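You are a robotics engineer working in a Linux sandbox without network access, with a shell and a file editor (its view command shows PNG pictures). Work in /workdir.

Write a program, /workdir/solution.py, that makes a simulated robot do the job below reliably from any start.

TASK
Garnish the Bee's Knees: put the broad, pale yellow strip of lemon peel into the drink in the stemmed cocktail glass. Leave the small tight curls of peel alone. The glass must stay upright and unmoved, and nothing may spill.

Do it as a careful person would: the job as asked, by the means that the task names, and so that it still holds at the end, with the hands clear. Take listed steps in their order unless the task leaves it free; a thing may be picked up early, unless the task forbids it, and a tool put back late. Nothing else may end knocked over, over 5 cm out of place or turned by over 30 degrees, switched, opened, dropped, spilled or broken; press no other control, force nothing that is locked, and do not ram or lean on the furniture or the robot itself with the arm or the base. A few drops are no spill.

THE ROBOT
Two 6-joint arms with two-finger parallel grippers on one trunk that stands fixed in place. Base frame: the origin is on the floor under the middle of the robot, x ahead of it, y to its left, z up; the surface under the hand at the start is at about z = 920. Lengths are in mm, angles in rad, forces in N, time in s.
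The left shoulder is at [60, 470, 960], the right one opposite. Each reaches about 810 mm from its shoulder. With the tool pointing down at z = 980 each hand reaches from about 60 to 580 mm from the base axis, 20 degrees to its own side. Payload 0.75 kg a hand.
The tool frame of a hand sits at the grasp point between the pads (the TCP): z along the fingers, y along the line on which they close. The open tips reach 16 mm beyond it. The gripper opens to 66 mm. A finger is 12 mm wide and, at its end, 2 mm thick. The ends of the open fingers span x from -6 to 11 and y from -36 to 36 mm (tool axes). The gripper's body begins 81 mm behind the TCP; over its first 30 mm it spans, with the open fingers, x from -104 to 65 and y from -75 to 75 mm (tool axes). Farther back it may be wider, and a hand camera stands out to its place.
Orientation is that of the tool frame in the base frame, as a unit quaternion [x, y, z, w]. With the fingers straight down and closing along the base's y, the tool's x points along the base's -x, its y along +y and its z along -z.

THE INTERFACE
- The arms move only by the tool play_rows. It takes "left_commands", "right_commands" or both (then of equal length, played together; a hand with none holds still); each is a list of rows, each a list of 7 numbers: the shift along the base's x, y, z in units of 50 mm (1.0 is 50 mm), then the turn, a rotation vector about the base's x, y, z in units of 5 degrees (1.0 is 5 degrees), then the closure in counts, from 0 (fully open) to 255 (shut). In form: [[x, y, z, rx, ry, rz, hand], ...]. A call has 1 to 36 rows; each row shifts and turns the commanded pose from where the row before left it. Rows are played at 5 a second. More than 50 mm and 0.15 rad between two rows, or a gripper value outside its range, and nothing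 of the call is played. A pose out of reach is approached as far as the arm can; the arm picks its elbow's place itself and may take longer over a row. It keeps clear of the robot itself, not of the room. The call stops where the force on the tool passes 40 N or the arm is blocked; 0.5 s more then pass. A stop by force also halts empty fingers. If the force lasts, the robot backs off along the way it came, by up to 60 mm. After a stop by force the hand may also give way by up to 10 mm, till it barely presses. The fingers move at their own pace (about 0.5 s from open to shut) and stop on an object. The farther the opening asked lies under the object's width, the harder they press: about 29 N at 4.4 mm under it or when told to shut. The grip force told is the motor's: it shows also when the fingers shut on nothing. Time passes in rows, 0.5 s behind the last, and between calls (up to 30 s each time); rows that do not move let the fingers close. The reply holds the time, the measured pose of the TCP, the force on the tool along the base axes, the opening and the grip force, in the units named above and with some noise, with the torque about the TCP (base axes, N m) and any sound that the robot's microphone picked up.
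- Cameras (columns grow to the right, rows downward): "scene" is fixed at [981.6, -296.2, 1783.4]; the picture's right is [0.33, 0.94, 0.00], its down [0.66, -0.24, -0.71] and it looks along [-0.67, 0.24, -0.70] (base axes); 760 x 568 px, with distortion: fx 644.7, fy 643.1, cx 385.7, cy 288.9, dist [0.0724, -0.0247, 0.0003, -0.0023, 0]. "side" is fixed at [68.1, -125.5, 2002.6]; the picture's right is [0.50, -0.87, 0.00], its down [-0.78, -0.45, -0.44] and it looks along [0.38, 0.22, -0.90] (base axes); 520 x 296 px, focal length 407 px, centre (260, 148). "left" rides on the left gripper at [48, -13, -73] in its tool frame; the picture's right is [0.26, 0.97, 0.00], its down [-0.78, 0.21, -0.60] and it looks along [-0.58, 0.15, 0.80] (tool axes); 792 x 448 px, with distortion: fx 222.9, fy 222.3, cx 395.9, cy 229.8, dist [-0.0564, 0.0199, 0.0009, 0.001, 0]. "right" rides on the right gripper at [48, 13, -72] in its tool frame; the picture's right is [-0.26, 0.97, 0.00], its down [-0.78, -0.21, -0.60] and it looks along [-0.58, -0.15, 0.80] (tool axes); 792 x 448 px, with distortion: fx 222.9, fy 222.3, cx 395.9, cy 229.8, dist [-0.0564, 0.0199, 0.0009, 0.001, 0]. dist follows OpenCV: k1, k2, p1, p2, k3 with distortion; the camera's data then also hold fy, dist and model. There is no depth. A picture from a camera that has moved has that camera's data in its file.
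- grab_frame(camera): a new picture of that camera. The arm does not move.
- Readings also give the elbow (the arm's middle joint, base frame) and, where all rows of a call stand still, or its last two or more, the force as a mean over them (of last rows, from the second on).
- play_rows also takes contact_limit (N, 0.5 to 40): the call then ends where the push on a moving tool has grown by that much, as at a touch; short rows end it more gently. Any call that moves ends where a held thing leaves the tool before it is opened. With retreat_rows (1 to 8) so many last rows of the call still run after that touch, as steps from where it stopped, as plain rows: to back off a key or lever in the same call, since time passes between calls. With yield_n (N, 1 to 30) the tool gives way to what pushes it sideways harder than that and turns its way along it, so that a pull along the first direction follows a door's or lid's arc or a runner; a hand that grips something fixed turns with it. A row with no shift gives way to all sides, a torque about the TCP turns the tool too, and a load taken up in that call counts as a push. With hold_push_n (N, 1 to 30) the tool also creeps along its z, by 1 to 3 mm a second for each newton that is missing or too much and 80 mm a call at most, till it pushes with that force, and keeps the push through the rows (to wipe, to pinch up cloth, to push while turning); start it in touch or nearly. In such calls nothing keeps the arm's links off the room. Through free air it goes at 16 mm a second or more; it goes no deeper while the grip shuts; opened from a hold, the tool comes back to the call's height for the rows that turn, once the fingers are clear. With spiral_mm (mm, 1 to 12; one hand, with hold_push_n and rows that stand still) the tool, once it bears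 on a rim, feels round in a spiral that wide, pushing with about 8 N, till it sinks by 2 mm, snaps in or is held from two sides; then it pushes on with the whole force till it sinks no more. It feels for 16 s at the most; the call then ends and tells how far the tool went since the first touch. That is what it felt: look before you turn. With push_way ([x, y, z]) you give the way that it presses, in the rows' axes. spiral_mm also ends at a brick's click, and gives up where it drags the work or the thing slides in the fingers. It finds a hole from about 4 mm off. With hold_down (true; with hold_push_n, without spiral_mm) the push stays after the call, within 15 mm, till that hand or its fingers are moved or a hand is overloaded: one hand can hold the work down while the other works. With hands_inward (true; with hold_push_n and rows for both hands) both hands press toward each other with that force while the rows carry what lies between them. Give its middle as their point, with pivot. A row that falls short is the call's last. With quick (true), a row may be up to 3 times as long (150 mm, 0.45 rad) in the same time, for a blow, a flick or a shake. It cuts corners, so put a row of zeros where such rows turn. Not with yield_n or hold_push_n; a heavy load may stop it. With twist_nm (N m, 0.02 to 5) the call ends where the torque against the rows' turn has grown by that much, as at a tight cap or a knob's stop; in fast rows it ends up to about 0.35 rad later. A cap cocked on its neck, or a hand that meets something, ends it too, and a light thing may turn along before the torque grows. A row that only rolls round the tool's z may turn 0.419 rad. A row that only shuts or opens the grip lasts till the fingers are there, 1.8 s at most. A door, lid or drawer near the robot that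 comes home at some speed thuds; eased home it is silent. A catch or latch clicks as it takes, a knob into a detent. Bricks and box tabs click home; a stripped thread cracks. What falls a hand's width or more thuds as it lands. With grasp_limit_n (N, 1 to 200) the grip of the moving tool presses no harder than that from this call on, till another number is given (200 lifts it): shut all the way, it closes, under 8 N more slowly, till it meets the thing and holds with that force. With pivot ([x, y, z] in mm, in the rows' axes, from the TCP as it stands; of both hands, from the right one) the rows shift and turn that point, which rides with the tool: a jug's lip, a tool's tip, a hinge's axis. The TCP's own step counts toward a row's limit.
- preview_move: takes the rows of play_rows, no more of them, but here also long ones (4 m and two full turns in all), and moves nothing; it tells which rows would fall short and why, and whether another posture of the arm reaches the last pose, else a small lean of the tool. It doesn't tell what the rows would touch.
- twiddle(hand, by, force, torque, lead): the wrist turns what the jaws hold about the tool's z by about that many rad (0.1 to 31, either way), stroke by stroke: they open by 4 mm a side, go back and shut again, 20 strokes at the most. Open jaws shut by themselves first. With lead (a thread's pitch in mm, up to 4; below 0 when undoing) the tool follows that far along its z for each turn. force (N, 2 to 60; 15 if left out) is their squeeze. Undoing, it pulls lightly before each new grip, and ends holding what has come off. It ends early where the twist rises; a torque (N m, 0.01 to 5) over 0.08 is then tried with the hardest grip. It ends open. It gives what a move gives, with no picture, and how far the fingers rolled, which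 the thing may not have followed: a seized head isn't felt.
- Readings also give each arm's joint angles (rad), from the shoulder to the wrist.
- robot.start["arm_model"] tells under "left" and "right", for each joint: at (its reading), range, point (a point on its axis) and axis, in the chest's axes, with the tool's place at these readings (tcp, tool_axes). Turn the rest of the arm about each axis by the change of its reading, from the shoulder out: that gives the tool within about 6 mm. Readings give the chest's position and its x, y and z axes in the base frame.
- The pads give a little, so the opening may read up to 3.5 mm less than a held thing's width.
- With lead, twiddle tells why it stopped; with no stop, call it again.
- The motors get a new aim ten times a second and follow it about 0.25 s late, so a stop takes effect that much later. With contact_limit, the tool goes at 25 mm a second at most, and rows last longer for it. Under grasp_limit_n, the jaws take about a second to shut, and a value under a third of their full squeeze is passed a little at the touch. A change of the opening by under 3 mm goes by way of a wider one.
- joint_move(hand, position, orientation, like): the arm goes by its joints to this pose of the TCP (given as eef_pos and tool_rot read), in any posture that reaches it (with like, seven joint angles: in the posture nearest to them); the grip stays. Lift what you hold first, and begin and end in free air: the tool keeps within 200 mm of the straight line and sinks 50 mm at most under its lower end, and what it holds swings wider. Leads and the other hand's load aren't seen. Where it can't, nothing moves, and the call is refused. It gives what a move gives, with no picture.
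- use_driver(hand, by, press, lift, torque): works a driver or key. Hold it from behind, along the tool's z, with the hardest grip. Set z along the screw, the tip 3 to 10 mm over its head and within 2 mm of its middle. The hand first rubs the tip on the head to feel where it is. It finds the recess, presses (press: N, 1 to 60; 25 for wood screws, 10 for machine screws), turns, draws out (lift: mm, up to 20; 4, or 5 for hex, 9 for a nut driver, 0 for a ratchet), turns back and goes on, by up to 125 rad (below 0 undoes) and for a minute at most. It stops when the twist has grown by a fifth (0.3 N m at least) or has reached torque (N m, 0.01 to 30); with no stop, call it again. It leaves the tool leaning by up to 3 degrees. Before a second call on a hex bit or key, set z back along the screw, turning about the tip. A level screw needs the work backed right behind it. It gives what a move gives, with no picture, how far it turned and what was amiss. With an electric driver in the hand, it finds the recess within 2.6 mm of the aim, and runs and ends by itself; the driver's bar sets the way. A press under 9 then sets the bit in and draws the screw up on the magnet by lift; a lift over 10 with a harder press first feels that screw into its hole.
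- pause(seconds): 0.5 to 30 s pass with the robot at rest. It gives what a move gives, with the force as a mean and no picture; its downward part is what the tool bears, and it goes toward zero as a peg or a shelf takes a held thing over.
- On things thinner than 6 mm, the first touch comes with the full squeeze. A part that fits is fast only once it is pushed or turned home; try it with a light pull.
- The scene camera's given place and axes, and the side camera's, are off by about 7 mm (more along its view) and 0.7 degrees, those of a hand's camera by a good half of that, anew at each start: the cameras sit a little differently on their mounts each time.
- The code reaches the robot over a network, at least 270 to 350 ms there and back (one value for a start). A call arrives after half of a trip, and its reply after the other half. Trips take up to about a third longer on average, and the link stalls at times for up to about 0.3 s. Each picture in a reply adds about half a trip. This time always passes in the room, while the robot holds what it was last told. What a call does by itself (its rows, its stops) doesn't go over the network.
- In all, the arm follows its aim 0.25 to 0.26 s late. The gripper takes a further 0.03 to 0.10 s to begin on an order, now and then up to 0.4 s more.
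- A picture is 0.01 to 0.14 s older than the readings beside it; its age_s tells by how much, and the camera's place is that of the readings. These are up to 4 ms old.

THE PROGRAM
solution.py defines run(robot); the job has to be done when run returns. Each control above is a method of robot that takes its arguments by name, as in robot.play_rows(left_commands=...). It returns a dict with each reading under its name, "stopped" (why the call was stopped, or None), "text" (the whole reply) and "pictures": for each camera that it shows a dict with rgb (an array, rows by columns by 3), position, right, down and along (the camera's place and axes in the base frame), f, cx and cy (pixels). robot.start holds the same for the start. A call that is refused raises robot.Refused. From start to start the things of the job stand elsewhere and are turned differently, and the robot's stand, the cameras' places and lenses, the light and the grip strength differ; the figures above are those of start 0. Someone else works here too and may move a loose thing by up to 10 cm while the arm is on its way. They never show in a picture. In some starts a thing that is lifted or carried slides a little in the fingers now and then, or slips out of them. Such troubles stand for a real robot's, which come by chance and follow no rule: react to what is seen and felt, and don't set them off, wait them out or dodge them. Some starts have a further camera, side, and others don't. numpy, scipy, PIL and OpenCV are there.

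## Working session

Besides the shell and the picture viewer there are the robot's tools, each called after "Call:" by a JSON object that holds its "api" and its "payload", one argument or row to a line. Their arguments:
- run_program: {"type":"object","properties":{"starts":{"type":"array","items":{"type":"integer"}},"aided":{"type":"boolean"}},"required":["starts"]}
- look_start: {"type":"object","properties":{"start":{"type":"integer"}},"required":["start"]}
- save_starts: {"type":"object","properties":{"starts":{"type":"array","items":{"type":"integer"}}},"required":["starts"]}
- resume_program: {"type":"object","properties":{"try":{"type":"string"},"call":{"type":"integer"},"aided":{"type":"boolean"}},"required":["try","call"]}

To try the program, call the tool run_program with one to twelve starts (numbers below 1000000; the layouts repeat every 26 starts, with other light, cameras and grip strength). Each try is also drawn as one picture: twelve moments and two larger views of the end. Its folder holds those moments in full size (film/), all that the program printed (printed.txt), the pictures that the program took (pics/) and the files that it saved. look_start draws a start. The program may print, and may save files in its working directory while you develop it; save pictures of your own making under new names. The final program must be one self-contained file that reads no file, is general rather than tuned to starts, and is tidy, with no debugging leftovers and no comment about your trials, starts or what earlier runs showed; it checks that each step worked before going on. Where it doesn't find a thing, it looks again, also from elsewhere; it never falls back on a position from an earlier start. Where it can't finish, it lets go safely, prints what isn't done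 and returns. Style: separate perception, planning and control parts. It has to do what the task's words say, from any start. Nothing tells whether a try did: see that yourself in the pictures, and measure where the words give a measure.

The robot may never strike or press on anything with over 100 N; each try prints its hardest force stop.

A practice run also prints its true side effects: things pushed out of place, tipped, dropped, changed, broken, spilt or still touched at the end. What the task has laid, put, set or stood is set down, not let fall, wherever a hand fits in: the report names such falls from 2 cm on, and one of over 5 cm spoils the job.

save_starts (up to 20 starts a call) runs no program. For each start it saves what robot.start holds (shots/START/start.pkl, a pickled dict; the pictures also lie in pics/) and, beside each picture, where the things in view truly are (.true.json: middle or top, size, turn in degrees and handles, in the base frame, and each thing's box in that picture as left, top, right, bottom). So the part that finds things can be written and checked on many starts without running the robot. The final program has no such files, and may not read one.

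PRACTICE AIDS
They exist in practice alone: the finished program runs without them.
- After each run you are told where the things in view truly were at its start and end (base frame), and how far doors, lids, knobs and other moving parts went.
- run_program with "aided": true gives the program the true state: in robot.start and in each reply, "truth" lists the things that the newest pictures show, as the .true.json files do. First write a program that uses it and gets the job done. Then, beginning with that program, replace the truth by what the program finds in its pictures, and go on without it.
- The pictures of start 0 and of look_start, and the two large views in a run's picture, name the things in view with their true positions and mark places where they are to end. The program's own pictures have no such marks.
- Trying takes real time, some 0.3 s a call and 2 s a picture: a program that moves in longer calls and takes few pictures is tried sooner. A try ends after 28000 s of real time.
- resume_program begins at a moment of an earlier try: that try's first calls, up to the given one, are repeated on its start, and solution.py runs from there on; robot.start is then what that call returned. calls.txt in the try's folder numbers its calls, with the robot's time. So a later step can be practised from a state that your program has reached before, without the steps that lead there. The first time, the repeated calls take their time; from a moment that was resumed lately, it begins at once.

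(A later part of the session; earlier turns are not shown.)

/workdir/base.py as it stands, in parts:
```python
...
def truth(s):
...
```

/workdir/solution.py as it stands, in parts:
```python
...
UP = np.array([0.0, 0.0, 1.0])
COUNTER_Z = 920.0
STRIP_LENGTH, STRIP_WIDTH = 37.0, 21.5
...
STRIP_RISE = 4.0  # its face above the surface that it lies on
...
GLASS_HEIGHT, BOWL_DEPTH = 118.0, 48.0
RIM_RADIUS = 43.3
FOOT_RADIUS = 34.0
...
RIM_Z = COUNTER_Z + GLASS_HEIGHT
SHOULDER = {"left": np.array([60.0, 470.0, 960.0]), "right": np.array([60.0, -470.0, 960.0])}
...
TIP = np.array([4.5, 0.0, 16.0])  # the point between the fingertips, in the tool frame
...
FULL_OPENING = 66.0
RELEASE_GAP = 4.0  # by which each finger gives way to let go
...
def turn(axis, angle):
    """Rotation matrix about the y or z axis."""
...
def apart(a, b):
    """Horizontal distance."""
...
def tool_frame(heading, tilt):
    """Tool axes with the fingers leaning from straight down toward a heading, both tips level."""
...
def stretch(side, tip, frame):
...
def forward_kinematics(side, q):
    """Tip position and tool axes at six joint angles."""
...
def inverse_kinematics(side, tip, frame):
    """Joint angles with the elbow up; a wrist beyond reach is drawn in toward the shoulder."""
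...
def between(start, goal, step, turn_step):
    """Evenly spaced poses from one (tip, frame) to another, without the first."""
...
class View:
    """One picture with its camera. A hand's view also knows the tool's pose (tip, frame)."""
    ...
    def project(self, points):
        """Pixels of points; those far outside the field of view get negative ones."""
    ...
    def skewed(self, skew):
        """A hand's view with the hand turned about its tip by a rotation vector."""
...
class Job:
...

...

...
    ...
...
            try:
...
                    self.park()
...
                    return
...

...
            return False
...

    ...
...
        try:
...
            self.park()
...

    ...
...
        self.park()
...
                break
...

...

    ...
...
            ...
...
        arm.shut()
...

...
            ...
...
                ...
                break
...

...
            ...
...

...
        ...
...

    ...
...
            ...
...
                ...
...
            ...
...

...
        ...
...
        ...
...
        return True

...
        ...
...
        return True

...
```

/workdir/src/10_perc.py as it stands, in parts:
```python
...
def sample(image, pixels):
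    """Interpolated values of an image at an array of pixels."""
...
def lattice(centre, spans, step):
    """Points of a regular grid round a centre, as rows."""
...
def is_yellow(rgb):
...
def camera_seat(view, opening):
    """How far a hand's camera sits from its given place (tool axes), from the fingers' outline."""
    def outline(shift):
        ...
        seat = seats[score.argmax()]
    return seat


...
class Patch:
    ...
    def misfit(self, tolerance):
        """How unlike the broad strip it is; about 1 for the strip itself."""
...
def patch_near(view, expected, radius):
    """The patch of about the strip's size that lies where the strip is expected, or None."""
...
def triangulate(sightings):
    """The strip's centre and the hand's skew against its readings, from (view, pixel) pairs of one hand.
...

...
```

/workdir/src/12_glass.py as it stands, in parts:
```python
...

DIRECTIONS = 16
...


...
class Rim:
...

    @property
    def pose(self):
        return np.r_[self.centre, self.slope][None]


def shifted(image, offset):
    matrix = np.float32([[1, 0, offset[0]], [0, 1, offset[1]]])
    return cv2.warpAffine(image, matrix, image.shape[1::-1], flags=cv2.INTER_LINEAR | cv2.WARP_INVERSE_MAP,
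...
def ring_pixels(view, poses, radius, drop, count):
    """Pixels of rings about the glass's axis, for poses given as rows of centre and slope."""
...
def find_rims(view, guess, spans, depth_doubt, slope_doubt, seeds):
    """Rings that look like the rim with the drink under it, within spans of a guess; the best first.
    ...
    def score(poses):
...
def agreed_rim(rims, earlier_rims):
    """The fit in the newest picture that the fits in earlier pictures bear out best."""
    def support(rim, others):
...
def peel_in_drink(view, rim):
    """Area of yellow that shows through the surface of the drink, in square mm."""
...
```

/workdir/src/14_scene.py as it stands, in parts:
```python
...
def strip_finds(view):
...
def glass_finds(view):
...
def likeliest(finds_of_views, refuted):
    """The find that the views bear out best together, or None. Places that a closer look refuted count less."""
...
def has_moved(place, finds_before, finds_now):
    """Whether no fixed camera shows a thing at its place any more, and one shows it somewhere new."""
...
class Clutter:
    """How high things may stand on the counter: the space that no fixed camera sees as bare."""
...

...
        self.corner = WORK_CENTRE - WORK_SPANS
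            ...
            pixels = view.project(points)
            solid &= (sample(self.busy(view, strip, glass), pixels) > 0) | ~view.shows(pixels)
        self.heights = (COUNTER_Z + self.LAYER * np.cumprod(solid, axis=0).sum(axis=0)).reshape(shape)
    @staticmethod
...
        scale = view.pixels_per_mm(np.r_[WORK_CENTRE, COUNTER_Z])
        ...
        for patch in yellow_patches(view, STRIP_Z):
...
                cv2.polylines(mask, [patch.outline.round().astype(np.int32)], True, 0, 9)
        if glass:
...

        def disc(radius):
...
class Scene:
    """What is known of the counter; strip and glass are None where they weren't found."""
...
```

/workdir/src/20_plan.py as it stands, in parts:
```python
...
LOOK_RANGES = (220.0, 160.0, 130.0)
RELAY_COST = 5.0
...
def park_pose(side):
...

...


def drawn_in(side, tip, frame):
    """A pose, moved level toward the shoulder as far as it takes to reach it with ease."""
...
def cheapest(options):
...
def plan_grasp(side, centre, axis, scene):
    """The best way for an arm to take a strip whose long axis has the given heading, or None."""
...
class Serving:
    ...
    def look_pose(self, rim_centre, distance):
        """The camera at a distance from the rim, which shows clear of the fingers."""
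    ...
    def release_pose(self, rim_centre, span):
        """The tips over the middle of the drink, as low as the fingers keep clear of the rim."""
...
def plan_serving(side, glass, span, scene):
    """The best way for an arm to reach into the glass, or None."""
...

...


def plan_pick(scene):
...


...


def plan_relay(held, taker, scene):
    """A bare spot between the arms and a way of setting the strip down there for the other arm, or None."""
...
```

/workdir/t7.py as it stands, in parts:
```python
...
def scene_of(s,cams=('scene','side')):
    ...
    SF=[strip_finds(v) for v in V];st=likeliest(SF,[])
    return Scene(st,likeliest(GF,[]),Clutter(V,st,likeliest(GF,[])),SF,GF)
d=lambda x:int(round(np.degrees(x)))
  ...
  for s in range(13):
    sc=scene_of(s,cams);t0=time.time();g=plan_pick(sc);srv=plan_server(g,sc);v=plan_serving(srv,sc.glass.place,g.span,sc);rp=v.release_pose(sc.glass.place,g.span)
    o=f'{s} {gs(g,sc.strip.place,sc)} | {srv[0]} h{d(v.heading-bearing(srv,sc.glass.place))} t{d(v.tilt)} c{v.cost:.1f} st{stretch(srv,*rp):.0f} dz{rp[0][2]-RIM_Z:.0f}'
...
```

```bash
cd /workdir && python3 - <<'E'
s=open('/workdir/src/14_scene.py').read()
s=s.replace("def __init__(self, views, strip_place):","def __init__(self, views, strip, glass):")
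s=s.replace("self.busy(view, strip_place)","self.busy(view, strip, glass)")
s=s.replace('''    def busy(view, strip_place):
        """Mask of all that has sharp edges, but for the strip."""''','''    def busy(view, strip, glass):
        """Mask of all that has sharp edges, but for the strip and the glass."""''')
s=s.replace('''            if strip_place is not None and apart(patch.centre, strip_place) < 35:
                cv2.polylines(mask, [patch.outline.round().astype(np.int32)], True, 0, 9)
''','''            if strip and apart(patch.centre, strip.place) < 35:
                cv2.polylines(mask, [patch.outline.round().astype(np.int32)], True, 0, 9)
        if glass:
            pose = np.r_[glass.place, 0.0, 0.0][None]
            rings = np.vstack([ring_pixels(view, pose, radius + 14, drop, 24)[0] for radius, drop in
                               ((RIM_RADIUS, 0.0), (RIM_RADIUS, 25.0), (FOOT_RADIUS, GLASS_HEIGHT))])
            if rings.min() > -99:
                cv2.fillConvexPoly(mask, cv2.convexHull(rings.round().astype(np.int32)), 0)
''')
open('/workdir/src/14_scene.py','w').write(s)
s=open('/workdir/t7.py').read()
s=s.replace("Clutter(V,st.place)","Clutter(V,st,likeliest(GF,[]))")
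open('/workdir/t7.py','w').write(s)
E
cat > src/30_arm.py <<'E'


# ======================================================================================
# Control
# ======================================================================================

ROW_SHIFT, ROW_TURN, MOST_ROWS = 50.0, np.radians(5.0), 36
FAST, SLOW, CREEP = 22.0, 10.0, 4.0  # mm in a row
SHUT = 255.0
GRIP_FORCE = 6.0


class Setback(Exception):
    """A step did not work out; the job goes on from a fresh look."""


def friction_band(side, tip):
    """Least and most lead of each joint's command over its angle, within which it surely sticks."""
    load = apart(tip, SHOULDER[side])
    return (np.radians([-0.12, -0.0036 * load, -0.55, -0.15, -0.15, -0.15]),
            np.radians([0.12, 0.0, 0.0, 0.15, 0.3, 0.15]))


class Arm:
    """One arm: its readings, its camera, and moves that allow for the friction in its joints."""

    def __init__(self, robot, side):
        self.robot, self.side = robot, side
        self.closure = 0.0
        self.lead = np.zeros(6)
        self.way_back = []
        self.read(robot.start)
        self.seat = np.zeros(3)
        start_picture = robot.start["pictures"].get(side)
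        self.seat = camera_seat(self.view(start_picture) if start_picture else self.look(), self.opening)

    def read(self, reply):
        self.frame = Rotation.from_quat(reply[self.side + "_tool_rot"]).as_matrix()
        self.tip = np.array(reply[self.side + "_eef_pos"], float) + self.frame @ TIP
        self.opening = float(reply[self.side + "_width"])

    def view(self, picture):
        view = View(picture, self.tip, self.frame)
        view.origin = view.origin + self.frame @ self.seat
        return view

    def look(self):
        self.play([])
        return self.view(self.robot.grab_frame(camera=self.side)["pictures"][self.side])

    def play(self, poses, still_rows=1, **options):
        """Shift and turn the command as from the first of some poses through the others, then stand still."""
        path = poses[:1] + [pose for a, b in zip(poses, poses[1:]) for pose in between(a, b, 35.0, 0.13)]
        rows = []
        for (tip, frame), (next_tip, next_frame) in zip(path, path[1:]):
            shift = next_tip - tip - (next_frame - frame) @ TIP
            spin = Rotation.from_matrix(next_frame @ frame.T).as_rotvec()
            rows.append([*(shift / ROW_SHIFT).tolist(), *(spin / ROW_TURN).tolist(), self.closure])
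        rows += [[0.0] * 6 + [self.closure]] * still_rows
        for first in range(0, len(rows), MOST_ROWS):
            reply = self.robot.play_rows(**{self.side + "_commands": rows[first:first + MOST_ROWS]}, **options)
            self.read(reply)
            if reply["stopped"]:
                raise Setback(f"the {self.side} arm stopped ({reply['stopped']})")

    def move(self, tip, frame, step=FAST):
        """Go straight to a pose. Each joint's command leads by what it takes to get it moving."""
        q = inverse_kinematics(self.side, self.tip, self.frame)
        poses = [forward_kinematics(self.side, q + self.lead)]
        for pose in between((self.tip, self.frame), (tip, frame), step, 0.1):
            next_q = inverse_kinematics(self.side, *pose)
            self.lead = np.clip(self.lead + 12.0 * (next_q - q), *friction_band(self.side, pose[0]))
            q = next_q
            poses.append(forward_kinematics(self.side, q + self.lead))
        self.play(poses)

    def settle(self, tip, frame, step=SLOW, tolerance=2.0):
        """Go to a pose and correct until the readings agree; returns the distance left."""
        for _ in range(4):
            self.move(tip, frame, step)
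            if np.linalg.norm(self.tip - tip) <= tolerance:
                break
        return float(np.linalg.norm(self.tip - tip))

    def touch_down(self, tip, frame):
        """Lower the tips till the counter holds them up, at about a given pose; returns how hard, in mm."""
        self.move(tip - 6.0 * UP, frame, CREEP)
        aim = tip[2] - 6.0
        while self.tip[2] - aim < 5.5:
            if aim < tip[2] - 30.0:
                raise Setback("the fingers met no counter")
            self.play([(self.tip, self.frame), (self.tip - 3.0 * UP, self.frame)], still_rows=2)
            aim -= 3.0
        return self.tip[2] - aim

    def ease(self, press):
        """Take the command back up by how far it lay under the counter."""
        self.play([(self.tip, self.frame), (self.tip + press * UP, self.frame)], still_rows=0)

    def withdraw(self):
        """Rise to the travel height by the way that led down."""
        while self.way_back:
            tip, frame = self.way_back[-1]
            if tip[2] > self.tip[2] + 5.0:
                self.move(tip, frame, SLOW if self.tip[2] < COUNTER_Z + 40 else FAST)
            self.way_back.pop()

    def park(self):
        self.withdraw()
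        if np.linalg.norm(self.tip - park_pose(self.side)[0]) > 45.0:
            self.move(*park_pose(self.side))

    def open_to(self, opening):
        self.closure = float(SHUT * (1 - min(opening / FULL_OPENING, 1.0)))
        self.play([], still_rows=4)

    def shut(self):
        self.closure = SHUT
        self.play([], still_rows=8, grasp_limit_n=GRIP_FORCE)

    def grips(self):
        """Whether the shut fingers are held apart by something of the strip's size."""
        return self.closure == SHUT and 0.45 * STRIP_WIDTH < self.opening < STRIP_LENGTH + 6.0
E
cat > src/40_job.py <<'E'


class Job:
    """The steps of the job, each one checked, and what to do when one fails."""

    MOST_TRIES = 12

    def __init__(self, robot):
        self.robot = robot
        self.cameras = [name for name in ("scene", "side") if name in robot.start["pictures"]]
        self.arms = {side: Arm(robot, side) for side in SHOULDER}
        self.scene = None
        self.held = None  # the grasp by which the strip is held
        self.not_strip, self.not_glass = [], []
        self.alarms = 0

    def run(self):
        for _ in range(self.MOST_TRIES):
            try:
                if self.advance():
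                    self.park()
                    print("Done: the strip of peel is in the drink.")
                    return
            except (Setback, self.robot.Refused) as trouble:
                print(f"Looking again, as {trouble}.")
        self.give_up()

    def advance(self):
        """Take the job on from wherever it stands; True once the strip is seen in the drink."""
        if self.held and not self.arms[self.held.side].grips():
            self.held = None
        self.survey()
        if not self.held:
            if not self.scene.strip:
                return self.check_drink()
            grasp = plan_pick(self.scene)[0]
            if not grasp:
                self.not_strip.append(self.scene.strip.place)
                raise Setback("no hand can get at the strip")
            self.pick(grasp)
        server = plan_server(self.held, self.scene)
        if server != self.held.side:
            self.pass_on(server)
            return False
        return self.serve()

    def park(self):
        for arm in self.arms.values():
            arm.park()

    def give_up(self):
        try:
            if self.held and self.arms[self.held.side].grips():
                self.pass_on(self.held.side)
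            self.park()
        except (Setback, self.robot.Refused) as trouble:
            print(f"Could not tidy up, as {trouble}.")
        print("Not done: the strip of peel was not seen to end in the drink.")

    # ---- Looking ----

    def fixed_views(self):
        return [View(self.robot.grab_frame(camera=name)["pictures"][name]) for name in self.cameras]

    def survey(self):
        """Find the strip and the glass, with the hands' cameras too where the fixed ones leave doubt."""
        self.park()
        fixed = self.fixed_views()
        strips, glasses = [strip_finds(view) for view in fixed], [glass_finds(view) for view in fixed]
        for side, tip, frame in lookouts():
            strip, glass = likeliest(strips, self.not_strip), likeliest(glasses, self.not_glass)
            if glass and glass.merit > 0.17 and (self.held or strip and strip.merit > 3.0):
                break
            self.arms[side].move(tip, frame)
            view = self.arms[side].look()
            strips.append(strip_finds(view))
            glasses.append(glass_finds(view))
            self.arms[side].park()
        strip, glass = likeliest(strips, self.not_strip), likeliest(glasses, self.not_glass)
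        if not glass:
            raise Setback("the glass wasn't found")
        strip = strip if strip and strip.merit > 1.5 and not self.held else None
        self.scene = Scene(strip, glass, Clutter(fixed, strip, glass), strips, glasses)

    def check_unmoved(self):
        """Make sure that the strip and the glass still stand as planned for."""
        views, scene = self.fixed_views(), self.scene
        moved = (has_moved(scene.strip.place, scene.strip_finds, [strip_finds(view) for view in views])
                 or has_moved(scene.glass.place, scene.glass_finds, [glass_finds(view) for view in views]))
        if moved and self.alarms < 4:
            self.alarms += 1
            raise Setback("something has been moved")

    # ---- Taking the strip ----

    def pick(self, grasp):
        arm, strip = self.arms[grasp.side], self.scene.strip
        arm.open_to(grasp.opening)
        centre, skew, sightings = strip.place, np.zeros(3), []
        for stage in range(4):
            tip, frame = grasp.path(centre)[stage]
            frame = Rotation.from_rotvec(-skew * (stage == 3)).as_matrix() @ frame
            arm.move(tip, frame, FAST if stage < 2 else SLOW)
            arm.way_back.append((tip, frame))
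            view = arm.look()
            patch = patch_near(view.skewed(skew), centre, (70.0, 40.0, 20.0, 20.0)[stage])
            if stage in (0, 2):
                self.check_unmoved()
            if not patch or (stage == 1 and patch.misfit(0.25) > 12.0):
                self.not_strip.append(strip.place)
                raise Setback("the hand's camera doesn't show the strip where it was seen")
            sightings.append((view, view.skewed(skew).project(patch.centre[None])))
            centre, skew, miss = triangulate(sightings)
            if miss > 6.0:
                raise Setback("the strip has shifted")
        press = self.straddle(arm, grasp, centre, skew)
        arm.shut()
        if arm.grips():
            self.held = grasp
        arm.ease(press)
        if not self.held:
            arm.open_to(grasp.opening)
            raise Setback("the fingers missed the strip")
        arm.withdraw()
        self.check_held(arm)

    def straddle(self, arm, grasp, centre, skew):
        """Stand the open fingers on the counter on both sides of the strip; returns the press."""
        frame = Rotation.from_rotvec(-skew).as_matrix() @ grasp.frame
        for tries_left in (2, 1, 0):
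            above, touch = [tip for tip, _ in grasp.path(centre)[-2:]]
            if apart(arm.tip, above) > 2.5:
                arm.settle(touch + 16.0 * UP, frame, tolerance=2.5)
            press = arm.touch_down(touch, frame)
            centre = np.r_[centre[:2], arm.tip[2] - grasp.tip_height + STRIP_RISE]
            patch = patch_near(arm.look().skewed(skew), centre, 25.0)
            if patch:
                centre = patch.centre
                off = turn("z", -grasp.heading) @ (grasp.path(centre)[-1][0] - arm.tip)
                if abs(off[0]) < grasp.tolerance + 2.0 * (tries_left == 0) and abs(off[1]) < 6.0:
                    return press
            arm.ease(press)
            arm.move(arm.tip + 16.0 * UP, frame, SLOW)
            if not patch:
                break
        raise Setback("the fingers didn't come down round the strip")

    def check_held(self, arm):
        if not arm.grips() or not peel_in_fingers(arm.look()):
            self.held = None
            arm.open_to(FULL_OPENING)
            raise Setback("the strip is no longer in the fingers")

    def pass_on(self, taker):
        """Set the strip down where the given arm can take it."""
        arm = self.arms[self.held.side]
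        arm.withdraw()
        relay = plan_relay(self.held, taker, self.scene)
        if not relay:
            raise Setback("there is no bare spot to set the strip down")
        spot, lowering = relay
        path = lowering.path(spot)
        for tip, frame in path[:-1]:
            arm.move(tip, frame, FAST if tip[2] > COUNTER_Z + 50 else SLOW)
            arm.way_back.append((tip, frame))
        press = arm.touch_down(*path[-1])
        arm.open_to(lowering.opening)
        self.held = None
        arm.ease(press)
        arm.park()

    # ---- Putting it into the drink ----

    def find_rim(self, arm, span):
        """Close in on the glass till two looks agree on its rim; returns the way to serve, the rim and the last view."""
        place, serving, fits, rim = self.scene.glass.place, None, [], None
        for distance in LOOK_RANGES + (145.0, 130.0, 150.0, 130.0):
            serving = serving or plan_serving(arm.side, place, span, self.scene)
            if not serving:
                raise Setback(f"the glass is out of the {arm.side} arm's reach")
            arm.move(*serving.look_pose(place, distance), SLOW if fits else FAST)
            view = arm.look()
            rims = find_rims(view, np.r_[place[:2], RIM_Z - 3.0], (130.0, 130.0), 10.0, 0.07, (7, 2))
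            if not rims or rims[0].score < LEAST_RIM_SCORE:
                self.not_glass.append(self.scene.glass.place)
                raise Setback("the hand's camera doesn't show the glass where it was seen")
            previous, rim = rim, agreed_rim(rims, fits[-2:])
            if apart(rim.centre, place) > 35.0:
                serving = None
            elif distance < 150.0 and np.linalg.norm(rim.centre - previous.centre) < 7.0:
                return serving, rim, view
            place = rim.centre
            fits.append(rims)
        raise Setback("the looks at the glass don't agree")

    def serve(self):
        arm = self.arms[self.held.side]
        serving, rim, _ = self.find_rim(arm, arm.opening)
        self.check_held(arm)
        over = (arm.tip, arm.frame)
        uprighting = Rotation.from_rotvec(0.8 * np.array([-rim.slope[1], rim.slope[0], 0.0]))
        tip, frame = serving.release_pose(arm.tip + uprighting.apply(rim.centre - arm.tip), arm.opening)
        arm.way_back = [over, drawn_in(arm.side, tip + 25.0 * UP, frame)]
        arm.move(*arm.way_back[-1], SLOW)
        arm.move(tip + 7.0 * UP, frame, CREEP)
        if arm.settle(tip, frame, CREEP, 2.5) > 6.0:
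            raise Setback("the hand didn't get to its place over the drink")
        arm.open_to(arm.opening + 2 * RELEASE_GAP)
        self.held = None
        arm.withdraw()
        arm.open_to(FULL_OPENING)
        view = arm.look()
        if peel_in_fingers(view) or peel_in_drink(view, rim) < LEAST_PEEL_AREA:
            raise Setback("the strip doesn't show in the drink")
        return True

    def check_drink(self):
        """Look into the glass with the arm that gets there best."""
        serving = cheapest(filter(None, (plan_serving(side, self.scene.glass.place, STRIP_WIDTH, self.scene)
                                         for side in self.arms)))
        if not serving:
            raise Setback("the glass is out of reach")
        _, rim, view = self.find_rim(self.arms[serving.side], STRIP_WIDTH)
        if peel_in_drink(view, rim) < LEAST_PEEL_AREA:
            raise Setback("the strip wasn't found")
        return True


def run(robot):
    Job(robot).run()
E
python3 - <<'E'
s=open('/workdir/src/20_plan.py').read()
s=s.replace('''def drawn_in(side''','''def lookouts():
    """Poses from which the hands' cameras see the counter from above."""
    return [(side, np.array([x, sign * y, 1150.0]), tool_frame(-sign * swing, 0.15))
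            for x, y, swing in ((350.0, 150.0, 0.5), (370.0, 380.0, 0.0))
            for side, sign in (("left", 1.0), ("right", -1.0))]


def drawn_in(side''',1)
s=s.replace('''    @property
    def tip_height(self):''','''    @property
    def tolerance(self):
        """How far from the strip's middle the fingers may close on it."""
        return 4.0 if self.span == STRIP_WIDTH else 2.5

    @property
    def tip_height(self):''')
a=s.index("def plan_pick");b=s.index("def plan_relay")
s=s[:a]+'''def serving_costs(holder, span, scene):
    """For each arm that can serve, the cost of doing so once the given arm holds the strip."""
    servings = [plan_serving(side, scene.glass.place, span, scene) for side in SHOULDER]
    return {s.side: s.cost + RELAY_COST * (s.side != holder) for s in servings if s}


def plan_pick(scene):
    """The grasp that leads best to the glass, by one arm or by way of both, or None."""
    grasps = list(filter(None, (plan_grasp(side, scene.strip.place, scene.strip.heading, scene) for side in SHOULDER)))
    for grasp in grasps:
        grasp.cost += min(serving_costs(grasp.side, grasp.span, scene).values(), default=np.inf)
    return cheapest(grasps)


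def plan_server(held, scene):
    """The arm that is to put the held strip into the glass."""
    costs = serving_costs(held.side, held.span, scene)
    return min(costs, key=costs.get, default=held.side)


'''+s[b:]
open('/workdir/src/20_plan.py','w').write(s)
s=open('/workdir/src/40_job.py').read()
s=s.replace("plan_pick(self.scene)[0]","plan_pick(self.scene)")
open('/workdir/src/40_job.py','w').write(s)
s=open('/workdir/src/10_perc.py').read()
s=s.replace("    return seat, float(score.max())\n","    return seat\n")
s+='''

def peel_in_fingers(view):
    """Whether yellow shows between the fingertips of a hand's view."""
    points = view.tip + lattice([0.0, 0.0, -3.0], [6.0, 7.0, 3.0], 1.0) @ view.frame.T
    return bool(np.mean(is_yellow(sample(view.rgb, view.project(points)))) > 0.15)
'''
open('/workdir/src/10_perc.py','w').write(s)
s=open('/workdir/src/12_glass.py').read()
s=s.replace("DIRECTIONS = 16\n","DIRECTIONS = 16\nLEAST_RIM_SCORE = 0.36\nLEAST_PEEL_AREA = 60.0\n")
open('/workdir/src/12_glass.py','w').write(s)
s=open('/workdir/t7.py').read()
s=s.replace("g,srv=plan_pick(sc);","g=plan_pick(sc);srv=plan_server(g,sc);")
open('/workdir/t7.py','w').write(s)
E
cat > src/dbg.py <<'E'


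# ---- development only
import pickle as _pk
LOG=[];_TXT=open('dbg.txt','w')
def D(*a):
    print(*[np.round(x,1) if isinstance(x,(np.ndarray,float)) else x for x in a],file=_TXT,flush=True)
_dg=lambda x:np.round(np.degrees(x),1)
class Spy:
    def __init__(s,r): s._r=r;s.start=r.start;s.Refused=r.Refused;s.truth={};s._t(r.start);s.n=0;s.last=r.start
    def _t(s,r):
        for t in r.get('truth') or []:
            if t['name'] in('broad lemon twist','cocktail glass'):
                k=t['name'].split()[-1]
                if k in s.truth and np.linalg.norm(np.subtract(t['centre'],s.truth[k]['centre']))>(1.5 if k=='glass' else 3): D('   TRUE',k,t['centre'])
                s.truth[k]=t
    def __getattr__(s,k):
        f=getattr(s._r,k)
        def g(**kw):
            r=f(**kw);s.n+=1;s._t(r)
            if k=='play_rows':
                s.last=r
                x=[l for l in r['text'].split('\n') if not l.startswith(('left_','right_','time','chest')) and 'joints allow' not in l]
                if x or r['stopped']: D('   !!',s.n,r['stopped'],x)
            if k=='grab_frame' and kw['camera'] in('scene','side'):
                LOG.append(dict(n=s.n,cam=kw['camera'],pic=r['pictures'][kw['camera']],truth=dict(s.truth),tag=_who()))
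            s.pic=r.get('pictures')
            return r
        return g
def _who():
    import sys
    f=sys._getframe(1)
    while f and not(isinstance(f.f_locals.get('self'),Job) and f.f_code.co_name not in('fixed_views','<listcomp>')): f=f.f_back
    return f.f_code.co_name if f else ''
def _wrap(owner,name,after):
    f=owner[name] if isinstance(owner,dict) else getattr(owner,name)
    def g(*a,**k):
        r=f(*a,**k);after(r,*a);return r
    owner.__setitem__(name,g) if isinstance(owner,dict) else setattr(owner,name,g)
_wrap(Arm,'look',lambda v,s:LOG.append(dict(n=s.robot.n,cam=s.side,pic=s.robot.pic[s.side],tip=s.tip,frame=s.frame,seat=s.seat,opening=s.opening,truth=dict(s.robot.truth),tag=_who())))
_wrap(Arm,'move',lambda r,s,tip,frame,*a:D('  mv',s.robot.n,s.side[0],np.round(tip).astype(int),'err',s.tip-tip,'F',int(np.linalg.norm(s.robot.last[s.side+'_ft_force'])),'st',int(stretch(s.side,tip,frame)),'w',s.opening))
_wrap(Arm,'touch_down',lambda r,s,tip,frame:D(' touch',s.robot.n,'err',s.tip-tip,'press',float(r),'F',np.array(s.robot.last[s.side+'_ft_force'])))
_wrap(Arm,'shut',lambda r,s:D(' shut',s.robot.n,s.opening))
_G=globals()
_wrap(_G,'plan_pick',lambda g,sc:D('PICK',sc.strip,'\n    ',sc.glass,'\n    ',g and(g.side,_dg(g.heading),_dg(g.tilt),g.span,round(g.cost,1))))
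_wrap(_G,'plan_relay',lambda r,*a:D('RELAY',r and(r[0],_dg(r[1].heading),round(r[1].cost,1))))
_wrap(_G,'triangulate',lambda r,*a:D(' tri',r[0],_dg(r[1]),r[2]))
_wrap(_G,'patch_near',lambda p,v,e,r:D(' patch',None) if p is None else D(' patch',p.centre-e,'tip',p.centre-v.tip,'sp',p.spread,'h',_dg(p.heading),'mis',float(p.misfit(.25))))
_wrap(_G,'agreed_rim',lambda r,rims,e:D(' rim',r.centre,_dg(r.slope),'%.2f'%r.score,'top' if r is rims[0] else 'NOT TOP',['%.0f:%.2f'%(np.linalg.norm(x.centre-r.centre),x.score) for x in rims if np.linalg.norm(x.centre-r.centre)>5][:2]))
_wrap(_G,'peel_in_drink',lambda r,*a:D(' drink',r))
_wrap(_G,'peel_in_fingers',lambda r,*a:D(' fingers',r))
_print=print
def print(*a,**k):
    if not k:_print(*a,file=_TXT,flush=True)
    _print(*a,**k)
_run=run
def run(robot):
    try: _run(Spy(robot))
    finally: _pk.dump(LOG,open('log.pkl','wb'))
E
cat > mk.sh <<'E'
#!/bin/bash
cd /workdir
if [ "$1" = final ]; then cat src/[0-4]*.py > solution.py; else cat src/[0-4]*.py src/dbg.py $1 > solution.py; fi
python3 -m py_compile solution.py && wc -l solution.py
E
chmod +x mk.sh; ./mk.sh; python3 t7.py | tail -13
```

```text
1224 solution.py
0 l h-99 t10 w22 c1.8 st512 gl46 cl0.7 | l h0 t42 c0.5 st565 dz-4 0.5
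1 l h-79 t20 w22 c2.2 st499 gl52 cl1.6 | l h0 t45 c0.4 st566 dz-4 0.4
2 l h-31 t40 w37 c12.0 st537 gl265 cl3.2 | r h0 t45 c0.6 st568 dz-4 | relay [450.   0.] l h-50 t40 w37 c5.0 st497 gl206 cl0.0 2.2
3 r h100 t45 w37 c8.6 st569 gl133 cl4.5 | r h0 t40 c0.2 st554 dz-4 0.4
4 r h35 t45 w22 c7.6 st578 gl83 cl5.0 | r h0 t38 c0.3 st548 dz-4 0.4
5 l h-43 t20 w22 c0.9 st459 gl47 cl0.7 | l h0 t32 c0.2 st485 dz-4 0.5
6 l h-110 t30 w22 c2.4 st453 gl27 cl0.8 | l h0 t30 c0.0 st505 dz-4 0.4
7 l h21 t20 w22 c0.9 st454 gl31 cl0.0 | l h0 t32 c0.0 st546 dz-4 0.4
8 r h37 t45 w37 c3.7 st568 gl202 cl0.0 | r h0 t50 c1.4 st557 dz-2 0.4
9 l h-8 t30 w37 c2.8 st488 gl110 cl0.2 | l h0 t53 c1.0 st568 dz-1 0.3
10 l h-56 t20 w22 c10.4 st460 gl15 cl4.7 | l h0 t28 c0.0 st509 dz-4 0.4
11 l h-84 t20 w22 c0.3 st445 gl29 cl0.0 | l h0 t30 c0.0 st543 dz-4 0.5
12 l h52 t20 w22 c8.8 st454 gl248 cl0.0 | r h15 t50 c3.3 st565 dz-4 | relay [420.  30.] l h9 t20 w22 c0.7 st563 gl84 cl0.0 1.5
```

Call:
{"api": "run_program", "payload": {
  "starts": [0],
  "aided": true
}}

```text
start 0: the program ran to its end; ended at 169 s after 75 calls; force stops 0; side effects: none; picture: runs/007_start0/film.png
truly, at the start (base frame, mm): broad lemon twist middle [439.0, 142.0, 924.0], turned -101.0 degrees; cocktail glass middle [528.0, 13.0, 979.0], turned -171.0 degrees; lemon wedge middle [373.0, -498.0, 940.0]; lemon half middle [455.0, -455.0, 951.0], turned -90.0 degrees; cutting board middle [430.0, -500.0, 926.0], turned -90.0 degrees; lemon half middle [465.0, -540.0, 951.0], turned -50.0 degrees; cocktail strainer middle [425.0, 630.0, 925.0], turned 110.0 degrees; lemon twist middle [316.0, -264.0, 932.0], turned -79.0 degrees; lemon twist middle [348.0, -267.0, 932.0], turned -90.0 degrees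; lemon twist middle [332.0, -252.0, 932.0], turned -89.0 degrees; garnish dish middle [347.0, -260.0, 929.0], turned -90.0 degrees; jigger middle [565.0, 485.0, 978.0], turned -90.0 degrees; lemon middle [557.0, -294.0, 953.0]; lemon middle [534.0, -245.0, 951.0]; lemon dish middle [542.0, -270.0, 939.0], turned -90.0 degrees; coaster middle [360.0, -780.0, 923.0], turned -85.0 degrees
truly, at the end (base frame, mm): cocktail glass middle [528.0, 13.0, 979.0], turned -171.0 degrees; lemon wedge middle [373.0, -498.0, 940.0]; lemon half middle [455.0, -455.0, 951.0], turned -90.0 degrees; cutting board middle [430.0, -500.0, 926.0], turned -90.0 degrees; lemon half middle [465.0, -540.0, 951.0], turned -50.0 degrees; cocktail strainer middle [425.0, 630.0, 925.0], turned 110.0 degrees; lemon twist middle [316.0, -264.0, 932.0], turned -79.0 degrees; lemon twist middle [348.0, -267.0, 932.0], turned -90.0 degrees; lemon twist middle [332.0, -252.0, 932.0], turned -89.0 degrees; garnish dish middle [347.0, -260.0, 929.0], turned -90.0 degrees; jigger middle [565.0, 485.0, 978.0], turned -90.0 degrees; lemon middle [557.0, -294.0, 953.0]; lemon middle [534.0, -245.0, 951.0]; lemon dish middle [542.0, -270.0, 939.0], turned -90.0 degrees; coaster middle [360.0, -780.0, 923.0], turned -85.0 degrees; shaker lid middle [705.0, 465.0, 1097.0], turned -90.0 degrees
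truly, parts that move: honey syrup bottle stopper turns from 0 (shut) to 180 (open) degrees: -63.8 at the start, -63.8 to -63.8 on the way, -63.8 at the end; honey syrup bottle bail turns from 0 (shut) to 170 (open) degrees: 160.2 at the start, 160.2 to 160.2 on the way, 160.2 at the end; honey syrup bottle lever turns from 0 (shut) to 135 (open) degrees: 25 at the start, 25 to 25 on the way, 25 at the end; lemon juice bottle lever turns from 0 (shut) to 135 (open) degrees: 24.3 at the start, 24.3 to 24.3 on the way, 24.3 at the end; lemon juice bottle bail turns from 0 (shut) to 170 (open) degrees: 168.1 at the start, 168.1 to 168.1 on the way, 168.1 at the end; lemon juice bottle stopper turns from 0 (shut) to 180 (open) degrees: -157.3 at the start, -157.3 to -157.3 on the way, -157.3 at the end; empty swing-top bottle stopper turns from 0 (shut) to 180 (open) degrees: -0 at the start, -0 to -0 on the way, -0 at the end
Looking again, as the left arm stopped (stopped in row 8 (left hand): the held thing left the tool; the commanded pose is now the measured one).
Looking again, as the strip is no longer in the fingers.
Done: the strip of peel is in the drink.
```

```bash
cd /workdir && cat runs/007_start0/dbg.txt; python3 sl.py 7 0.85 270 530 30 300 '007_start0:*'
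```

```text
PICK Find(place=array([445.66335671, 151.04617848, 924.        ]), merit=np.float64(17.259303699362867), heading=np.float64(1.3923429227851833)) 
     Find(place=array([ 534.79643878,   19.97901216, 1038.        ]), merit=np.float64(1.0214434373077366), heading=np.float64(0.0)) 
     ('left', np.float64(-100.2), np.float64(20.0), 21.5, np.float64(0.7))
  mv 4 l [ 459  224 1088] err [-1.5 -2.8  0.3] F 21 st 557 w 43.0
 patch [-23.3  -1.9   0. ] tip [ -35.   -71.4 -164.4] sp [10.6  5.4] h 75.0 mis 2.1
 tri [422.4 149.1 924. ] [0. 0. 0.] 0.0
  mv 9 l [ 427  176 1002] err [ 4.   3.7 -2.3] F 19 st 505 w 43.0
 patch [9.7 0.6 0. ] tip [  1.1 -29.9 -75.2] sp [10.9  5.4] h 76.8 mis 0.6
 tri [438.3 152.  926.7] [ 0.2 -4.3  2. ] 0.9
  mv 12 l [438 150 966] err [-4.1 -0.4  2.6] F 12 st 509 w 43.0
 patch [1.2 0.5 0. ] tip [  5.5   2.9 -42.4] sp [10.5  5.4] h 79.5 mis 0.5
 tri [439.3 152.4 926.1] [ 0.6 -4.2  3.2] 0.7
  mv 17 l [439 151 944] err [-1.5  0.3 -2.3] F 17 st 514 w 43.0
 patch [ 0.6 -4.1  0. ] tip [  2.   -2.6 -15.6] sp [11.1  5.6] h 80.1 mis 0.7
 tri [439.8 154.2 932.4] [-0.6 -5.5  1.1] 1.0
  mv 20 l [439 152 924] err [ 1.1 -0.6  1.9] F 8 st 511 w 43.0
 touch 22 err [ 1.6 -0.6 -4.3] press 7.7 F [ 7.8 -3.6 15.1]
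 patch [ 0.1 -4.2  0. ] tip [-1.1 -1.8  2.3] sp [11.1  5.5] h 79.1 mis 0.3
 shut 25 34.0
   TRUE twist [435.0, 139.0, 939.0]
  mv 27 l [439 151 944] err [-0.7 -0.7 -3.5] F 7 st 514 w 21.2
   TRUE twist [436.0, 138.0, 970.0]
  mv 28 l [438 150 966] err [ 0.9 -0.5  2.8] F 16 st 509 w 21.2
   TRUE twist [425.0, 163.0, 1003.0]
  mv 29 l [ 427  176 1002] err [ 0.3 -2.3  0.1] F 18 st 505 w 21.2
   TRUE twist [456.0, 215.0, 1089.0]
  mv 30 l [ 459  224 1088] err [-0.8  2.2  1.5] F 22 st 557 w 21.2
 fingers True
   TRUE twist [518.0, 13.0, 998.0]
   !! 33 stopped in row 8 (left hand): the held thing left the tool; the commanded pose is now the measured one ['stopped in row 8 (left hand): the held thing left the tool; the commanded pose is now the measured one']
Looking again, as the left arm stopped (stopped in row 8 (left hand): the held thing left the tool; the commanded pose is now the measured one).
  mv 34 l [ 300  470 1140] err [-1.4  1.6  5.4] F 12 st 465 w 0.0
  mv 37 l [ 473   78 1136] err [-1.2  2.7 -3.2] F 16 st 534 w 0.0
 rim [ 528.1   31.2 1019. ] [-5.8  1.5] 0.66 top ['8:0.61', '8:0.61']
  mv 40 l [ 502   56 1082] err [-0.6 -0.9 -1.8] F 16 st 533 w 0.0
 rim [ 531.4   29.3 1021.8] [-3.1  1.8] 0.54 NOT TOP ['6:0.50', '15:0.47']
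  mv 43 l [ 523   38 1067] err [-0.2  0.8 -1.1] F 21 st 550 w 0.0
 rim [ 530.3   31.6 1023.5] [ 1.3 -1.8] 0.50 NOT TOP ['9:0.58', '9:0.57']
Looking again, as the strip is no longer in the fingers.
  mv 47 l [ 300  470 1140] err [0.1 0.1 4.4] F 6 st 465 w 65.5
  mv 50 l [ 350  150 1150] err [-0.   2.1 -0.2] F 23 st 572 w 65.5
  mv 53 l [ 300  470 1140] err [ 1.5 -1.8  0.3] F 10 st 465 w 65.5
  mv 54 r [ 350 -150 1150] err [-3.7  1.   1.8] F 29 st 572 w 66.0
  mv 57 r [ 300 -470 1140] err [ 6.1 -1.9 -1.3] F 15 st 465 w 66.0
  mv 58 l [ 370  380 1150] err [-1.7 -0.6  0. ] F 13 st 501 w 65.5
  mv 61 l [ 300  470 1140] err [ 0.8 -0.8  1.3] F 7 st 465 w 65.5
  mv 62 r [ 370 -380 1150] err [-4.2  0.9  1.3] F 18 st 501 w 66.0
  mv 65 r [ 300 -470 1140] err [ 4.1 -0.4 -2.7] F 16 st 465 w 66.0
  mv 66 l [ 473   74 1136] err [-0.3 -0.3 -5.9] F 17 st 537 w 65.5
 rim [ 530.7   28.  1017. ] [-3.7  3.4] 0.64 top ['7:0.63', '6:0.61']
  mv 69 l [ 504   53 1080] err [-1.2 -0.4  1.5] F 11 st 535 w 65.5
 rim [ 532.    29.5 1021.4] [-2.6  0.4] 0.57 top ['6:0.55', '11:0.51']
  mv 72 l [ 523   38 1066] err [-0.5  2.2 -2.6] F 21 st 550 w 65.5
 rim [ 537.4   25.9 1023.1] [-4.1  1.7] 0.59 top ['7:0.54', '7:0.54']
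 drink 2394.0
  mv 75 l [ 300  470 1140] err [ 3.4 -1.1  2.8] F 8 st 465 w 65.5
Done: the strip of peel is in the drink.
```

View /workdir/v/a.png

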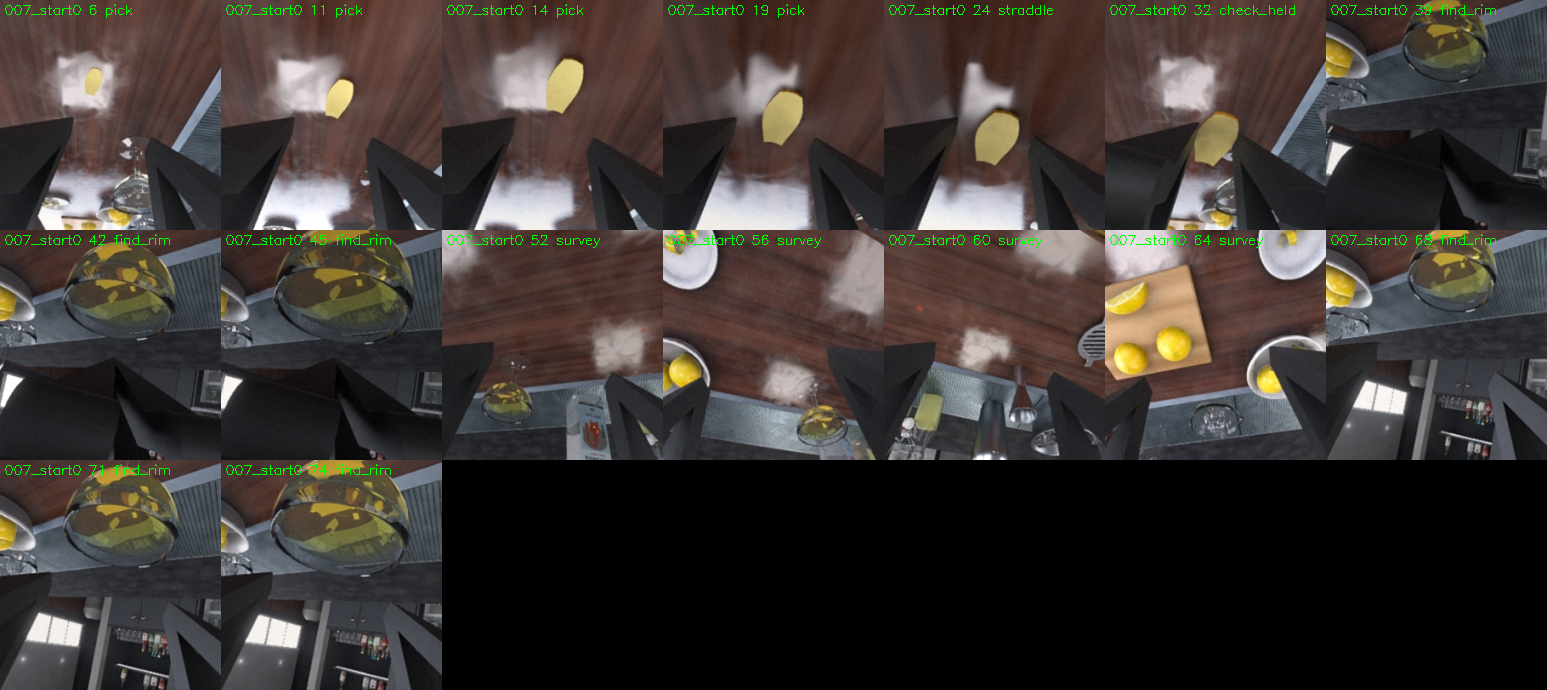

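View /workdir/runs/007_start0/film.png

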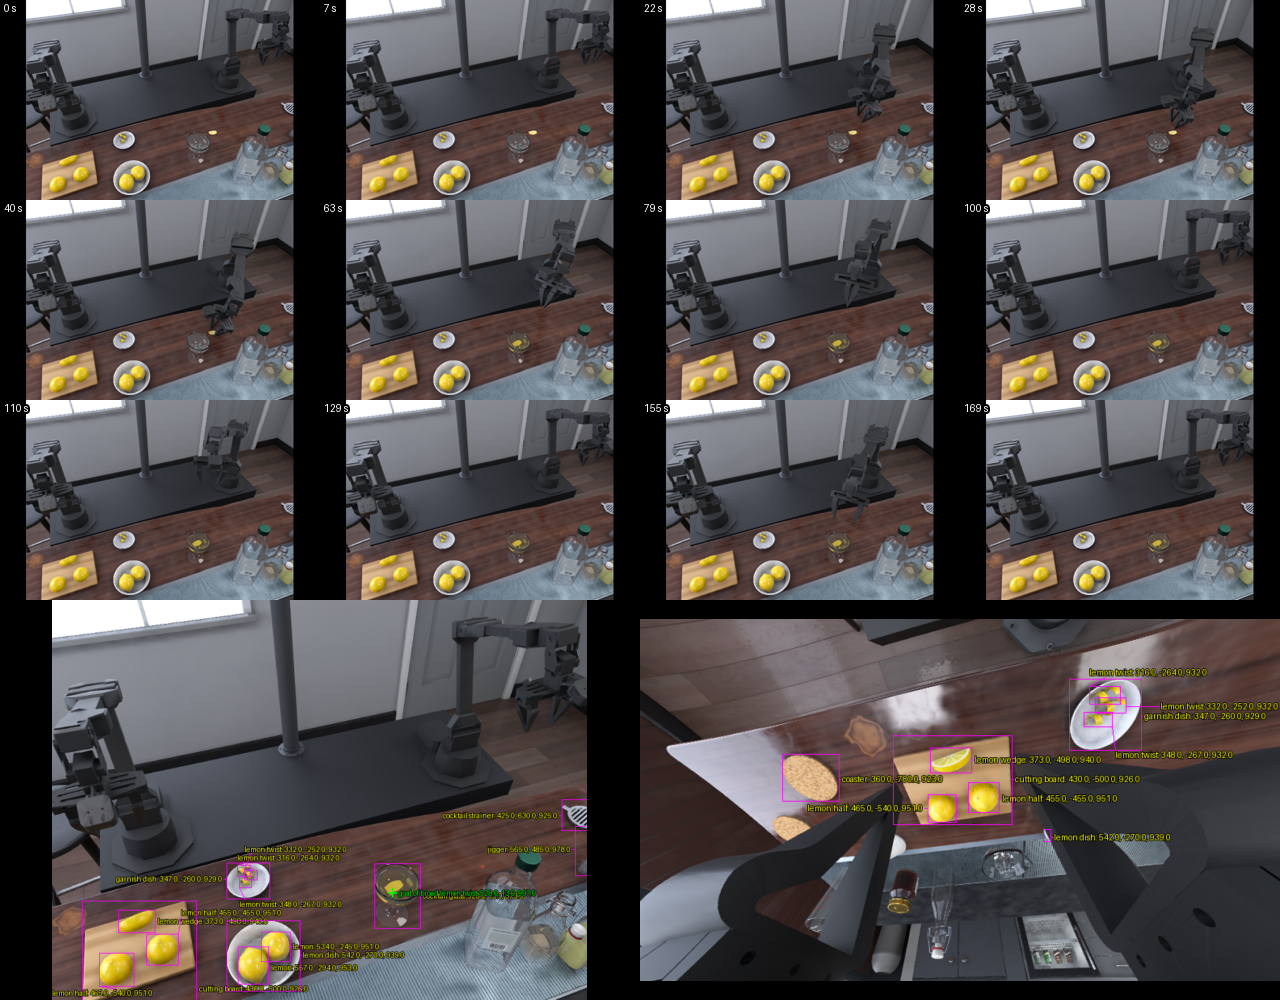

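```bash
cd /workdir && sed -n 22,36p runs/007_start0/calls.txt | cut -c1-260; ls runs/007_start0/film
```

```text
22 41.3 s play_rows
23 42.5 s play_rows
24 42.9 s grab_frame
25 50.4 s play_rows
26 52.1 s play_rows
27 53.6 s play_rows
28 55.3 s play_rows
29 56.9 s play_rows
30 59.0 s play_rows
31 60.1 s play_rows
32 60.5 s grab_frame
33 63.3 s play_rows
34 67.8 s play_rows
35 68.3 s grab_frame
36 68.9 s grab_frame
00_0s.png
01_7s.png
02_22s.png
03_28s.png
04_40s.png
05_63s.png
06_79s.png
07_100s.png
08_110s.png
09_129s.png
10_155s.png
11_169s.png
```

```bash
cd /workdir && python3 - <<'E'
s=open('/workdir/src/30_arm.py').read()
a=s.index("    def touch_down");b=s.index("    def withdraw")
s=s[:a]+'''    def nudge(self, rise):
        """Shift the command alone up or down."""
        self.play([(self.tip, self.frame), (self.tip + rise * UP, self.frame)], still_rows=2)

    def touch_down(self, tip, frame):
        """Lower the tips to about a given pose, till they rest lightly on the counter."""
        self.move(tip - 5.0 * UP, frame, CREEP)
        aim = tip[2] - 5.0
        while self.tip[2] - aim < 5.5:
            if aim < tip[2] - 30.0:
                raise Setback("the fingers met no counter")
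            self.nudge(-3.0)
            aim -= 3.0
        self.nudge(self.tip[2] - aim - 1.0)

'''+s[b:]
a=s.index("    def shut(self)")
s=s[:a]+'''    def shut_on(self, span):
        """Close gently on the counter, with less weight on the tips if they drag; True if that span is gripped."""
        self.closure = SHUT
        for _ in range(3):
            self.play([], still_rows=4, grasp_limit_n=GRIP_FORCE)
            if self.opening < span + 3.5:
                break
            self.nudge(2.5)
        return span - 5.0 < self.opening < span + 5.0

    def grips(self):
        """Whether the shut fingers are held apart, with peel showing between them."""
        view = self.look()
        return self.closure == SHUT and self.opening > 0.45 * STRIP_WIDTH and peel_in_fingers(view)
'''
open('/workdir/src/30_arm.py','w').write(s)

s=open('/workdir/src/40_job.py').read()
s=s.replace('''        self.not_strip, self.not_glass = [], []
''','''        self.may_be_in_drink = False
        self.not_strip, self.not_glass = [], []
''')
s=s.replace('''        if self.held and not self.arms[self.held.side].grips():
            self.held = None
        self.survey()
        if not self.held:
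            if not self.scene.strip:
                return self.check_drink()
''','''        if self.held:
            self.check_held()
        self.survey()
        if not self.held:
            if self.may_be_in_drink or not self.scene.strip:
                return self.check_drink()
''')
s=s.replace("(self.held or strip and strip.merit > 3.0)","(self.held or self.may_be_in_drink or strip and strip.merit > 3.0)")
s=s.replace('''        press = self.straddle(arm, grasp, centre, skew)
        arm.shut()
        if arm.grips():
            self.held = grasp
        arm.ease(press)
        if not self.held:
            arm.open_to(grasp.opening)
            raise Setback("the fingers missed the strip")
        arm.withdraw()
        self.check_held(arm)
''','''        self.straddle(arm, grasp, centre, skew)
        if not arm.shut_on(grasp.span):
            arm.open_to(grasp.opening)
            raise Setback("the fingers missed the strip")
        self.held = grasp
        arm.withdraw()
        self.check_held()
''')
s=s.replace("on both sides of the strip; returns the press.","on both sides of the strip.")
s=s.replace("            press = arm.touch_down(touch, frame)","            arm.touch_down(touch, frame)")
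s=s.replace("                    return press\n            arm.ease(press)\n","                    return\n")
s=s.replace('''    def check_held(self, arm):
        if not arm.grips() or not peel_in_fingers(arm.look()):
            self.held = None
''','''    def check_held(self):
        arm = self.arms[self.held.side]
        if not arm.grips():
            self.held, self.may_be_in_drink = None, apart(arm.tip, self.scene.glass.place) < 250.0
''')
s=s.replace("        press = arm.touch_down(*path[-1])","        arm.touch_down(*path[-1])").replace("        self.held = None\n        arm.ease(press)\n","        self.held = None\n")
s=s.replace("        self.check_held(arm)\n        over","        self.check_held()\n        over")
s=s.replace('''        self.held = None
        arm.withdraw()
        arm.open_to(FULL''','''        self.held, self.may_be_in_drink = None, True
        arm.withdraw()
        arm.open_to(FULL''')
s=s.replace('''        if peel_in_drink(view, rim) < LEAST_PEEL_AREA:
            raise Setback("the strip wasn't found")''','''        self.may_be_in_drink = False
        if peel_in_drink(view, rim) < LEAST_PEEL_AREA:
            raise Setback("the strip isn't in the drink")''')
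s=s.replace("MOST_TRIES = 12","MOST_TRIES = 20")
open('/workdir/src/40_job.py','w').write(s)
s=open('/workdir/src/dbg.py').read()
s=s.replace("'press',float(r),","").replace("_wrap(Arm,'shut',lambda r,s:D(' shut',s.robot.n,s.opening))","_wrap(Arm,'shut_on',lambda r,s,w:D(' shut',s.robot.n,s.opening,r))\n_wrap(Arm,'nudge',lambda r,s,d:D('  nudge',float(d),s.tip,s.opening,'F',np.array(s.robot.last[s.side+'_ft_force'])))")
s=s.replace("D('PICK',sc.strip,'\\n    ',sc.glass,'\\n    ',g and(g.side,_dg(g.heading),_dg(g.tilt),g.span,round(g.cost,1)))","D('PICK',sc.strip.place,float(sc.strip.merit),sc.glass.place,'%.2f'%sc.glass.merit,*((g.side,_dg(g.heading),_dg(g.tilt),g.span,float(g.cost)) if g else ()))")
s=s.replace("D('   !!',s.n,r['stopped'],x)","D('   !!',s.n,x)")
s=s.replace("_wrap(_G,'agreed_rim'","_fr=Job.find_rim\ndef _fr2(s,arm,span):\n    r=_fr(s,arm,span);D(' SERVE tilt',_dg(r[0].tilt),'base drink');peel_in_drink(r[2],r[1]);return r\nJob.find_rim=_fr2\n_wrap(_G,'agreed_rim'")
open('/workdir/src/dbg.py','w').write(s)
E
./mk.sh
```

```text
1234 solution.py
```

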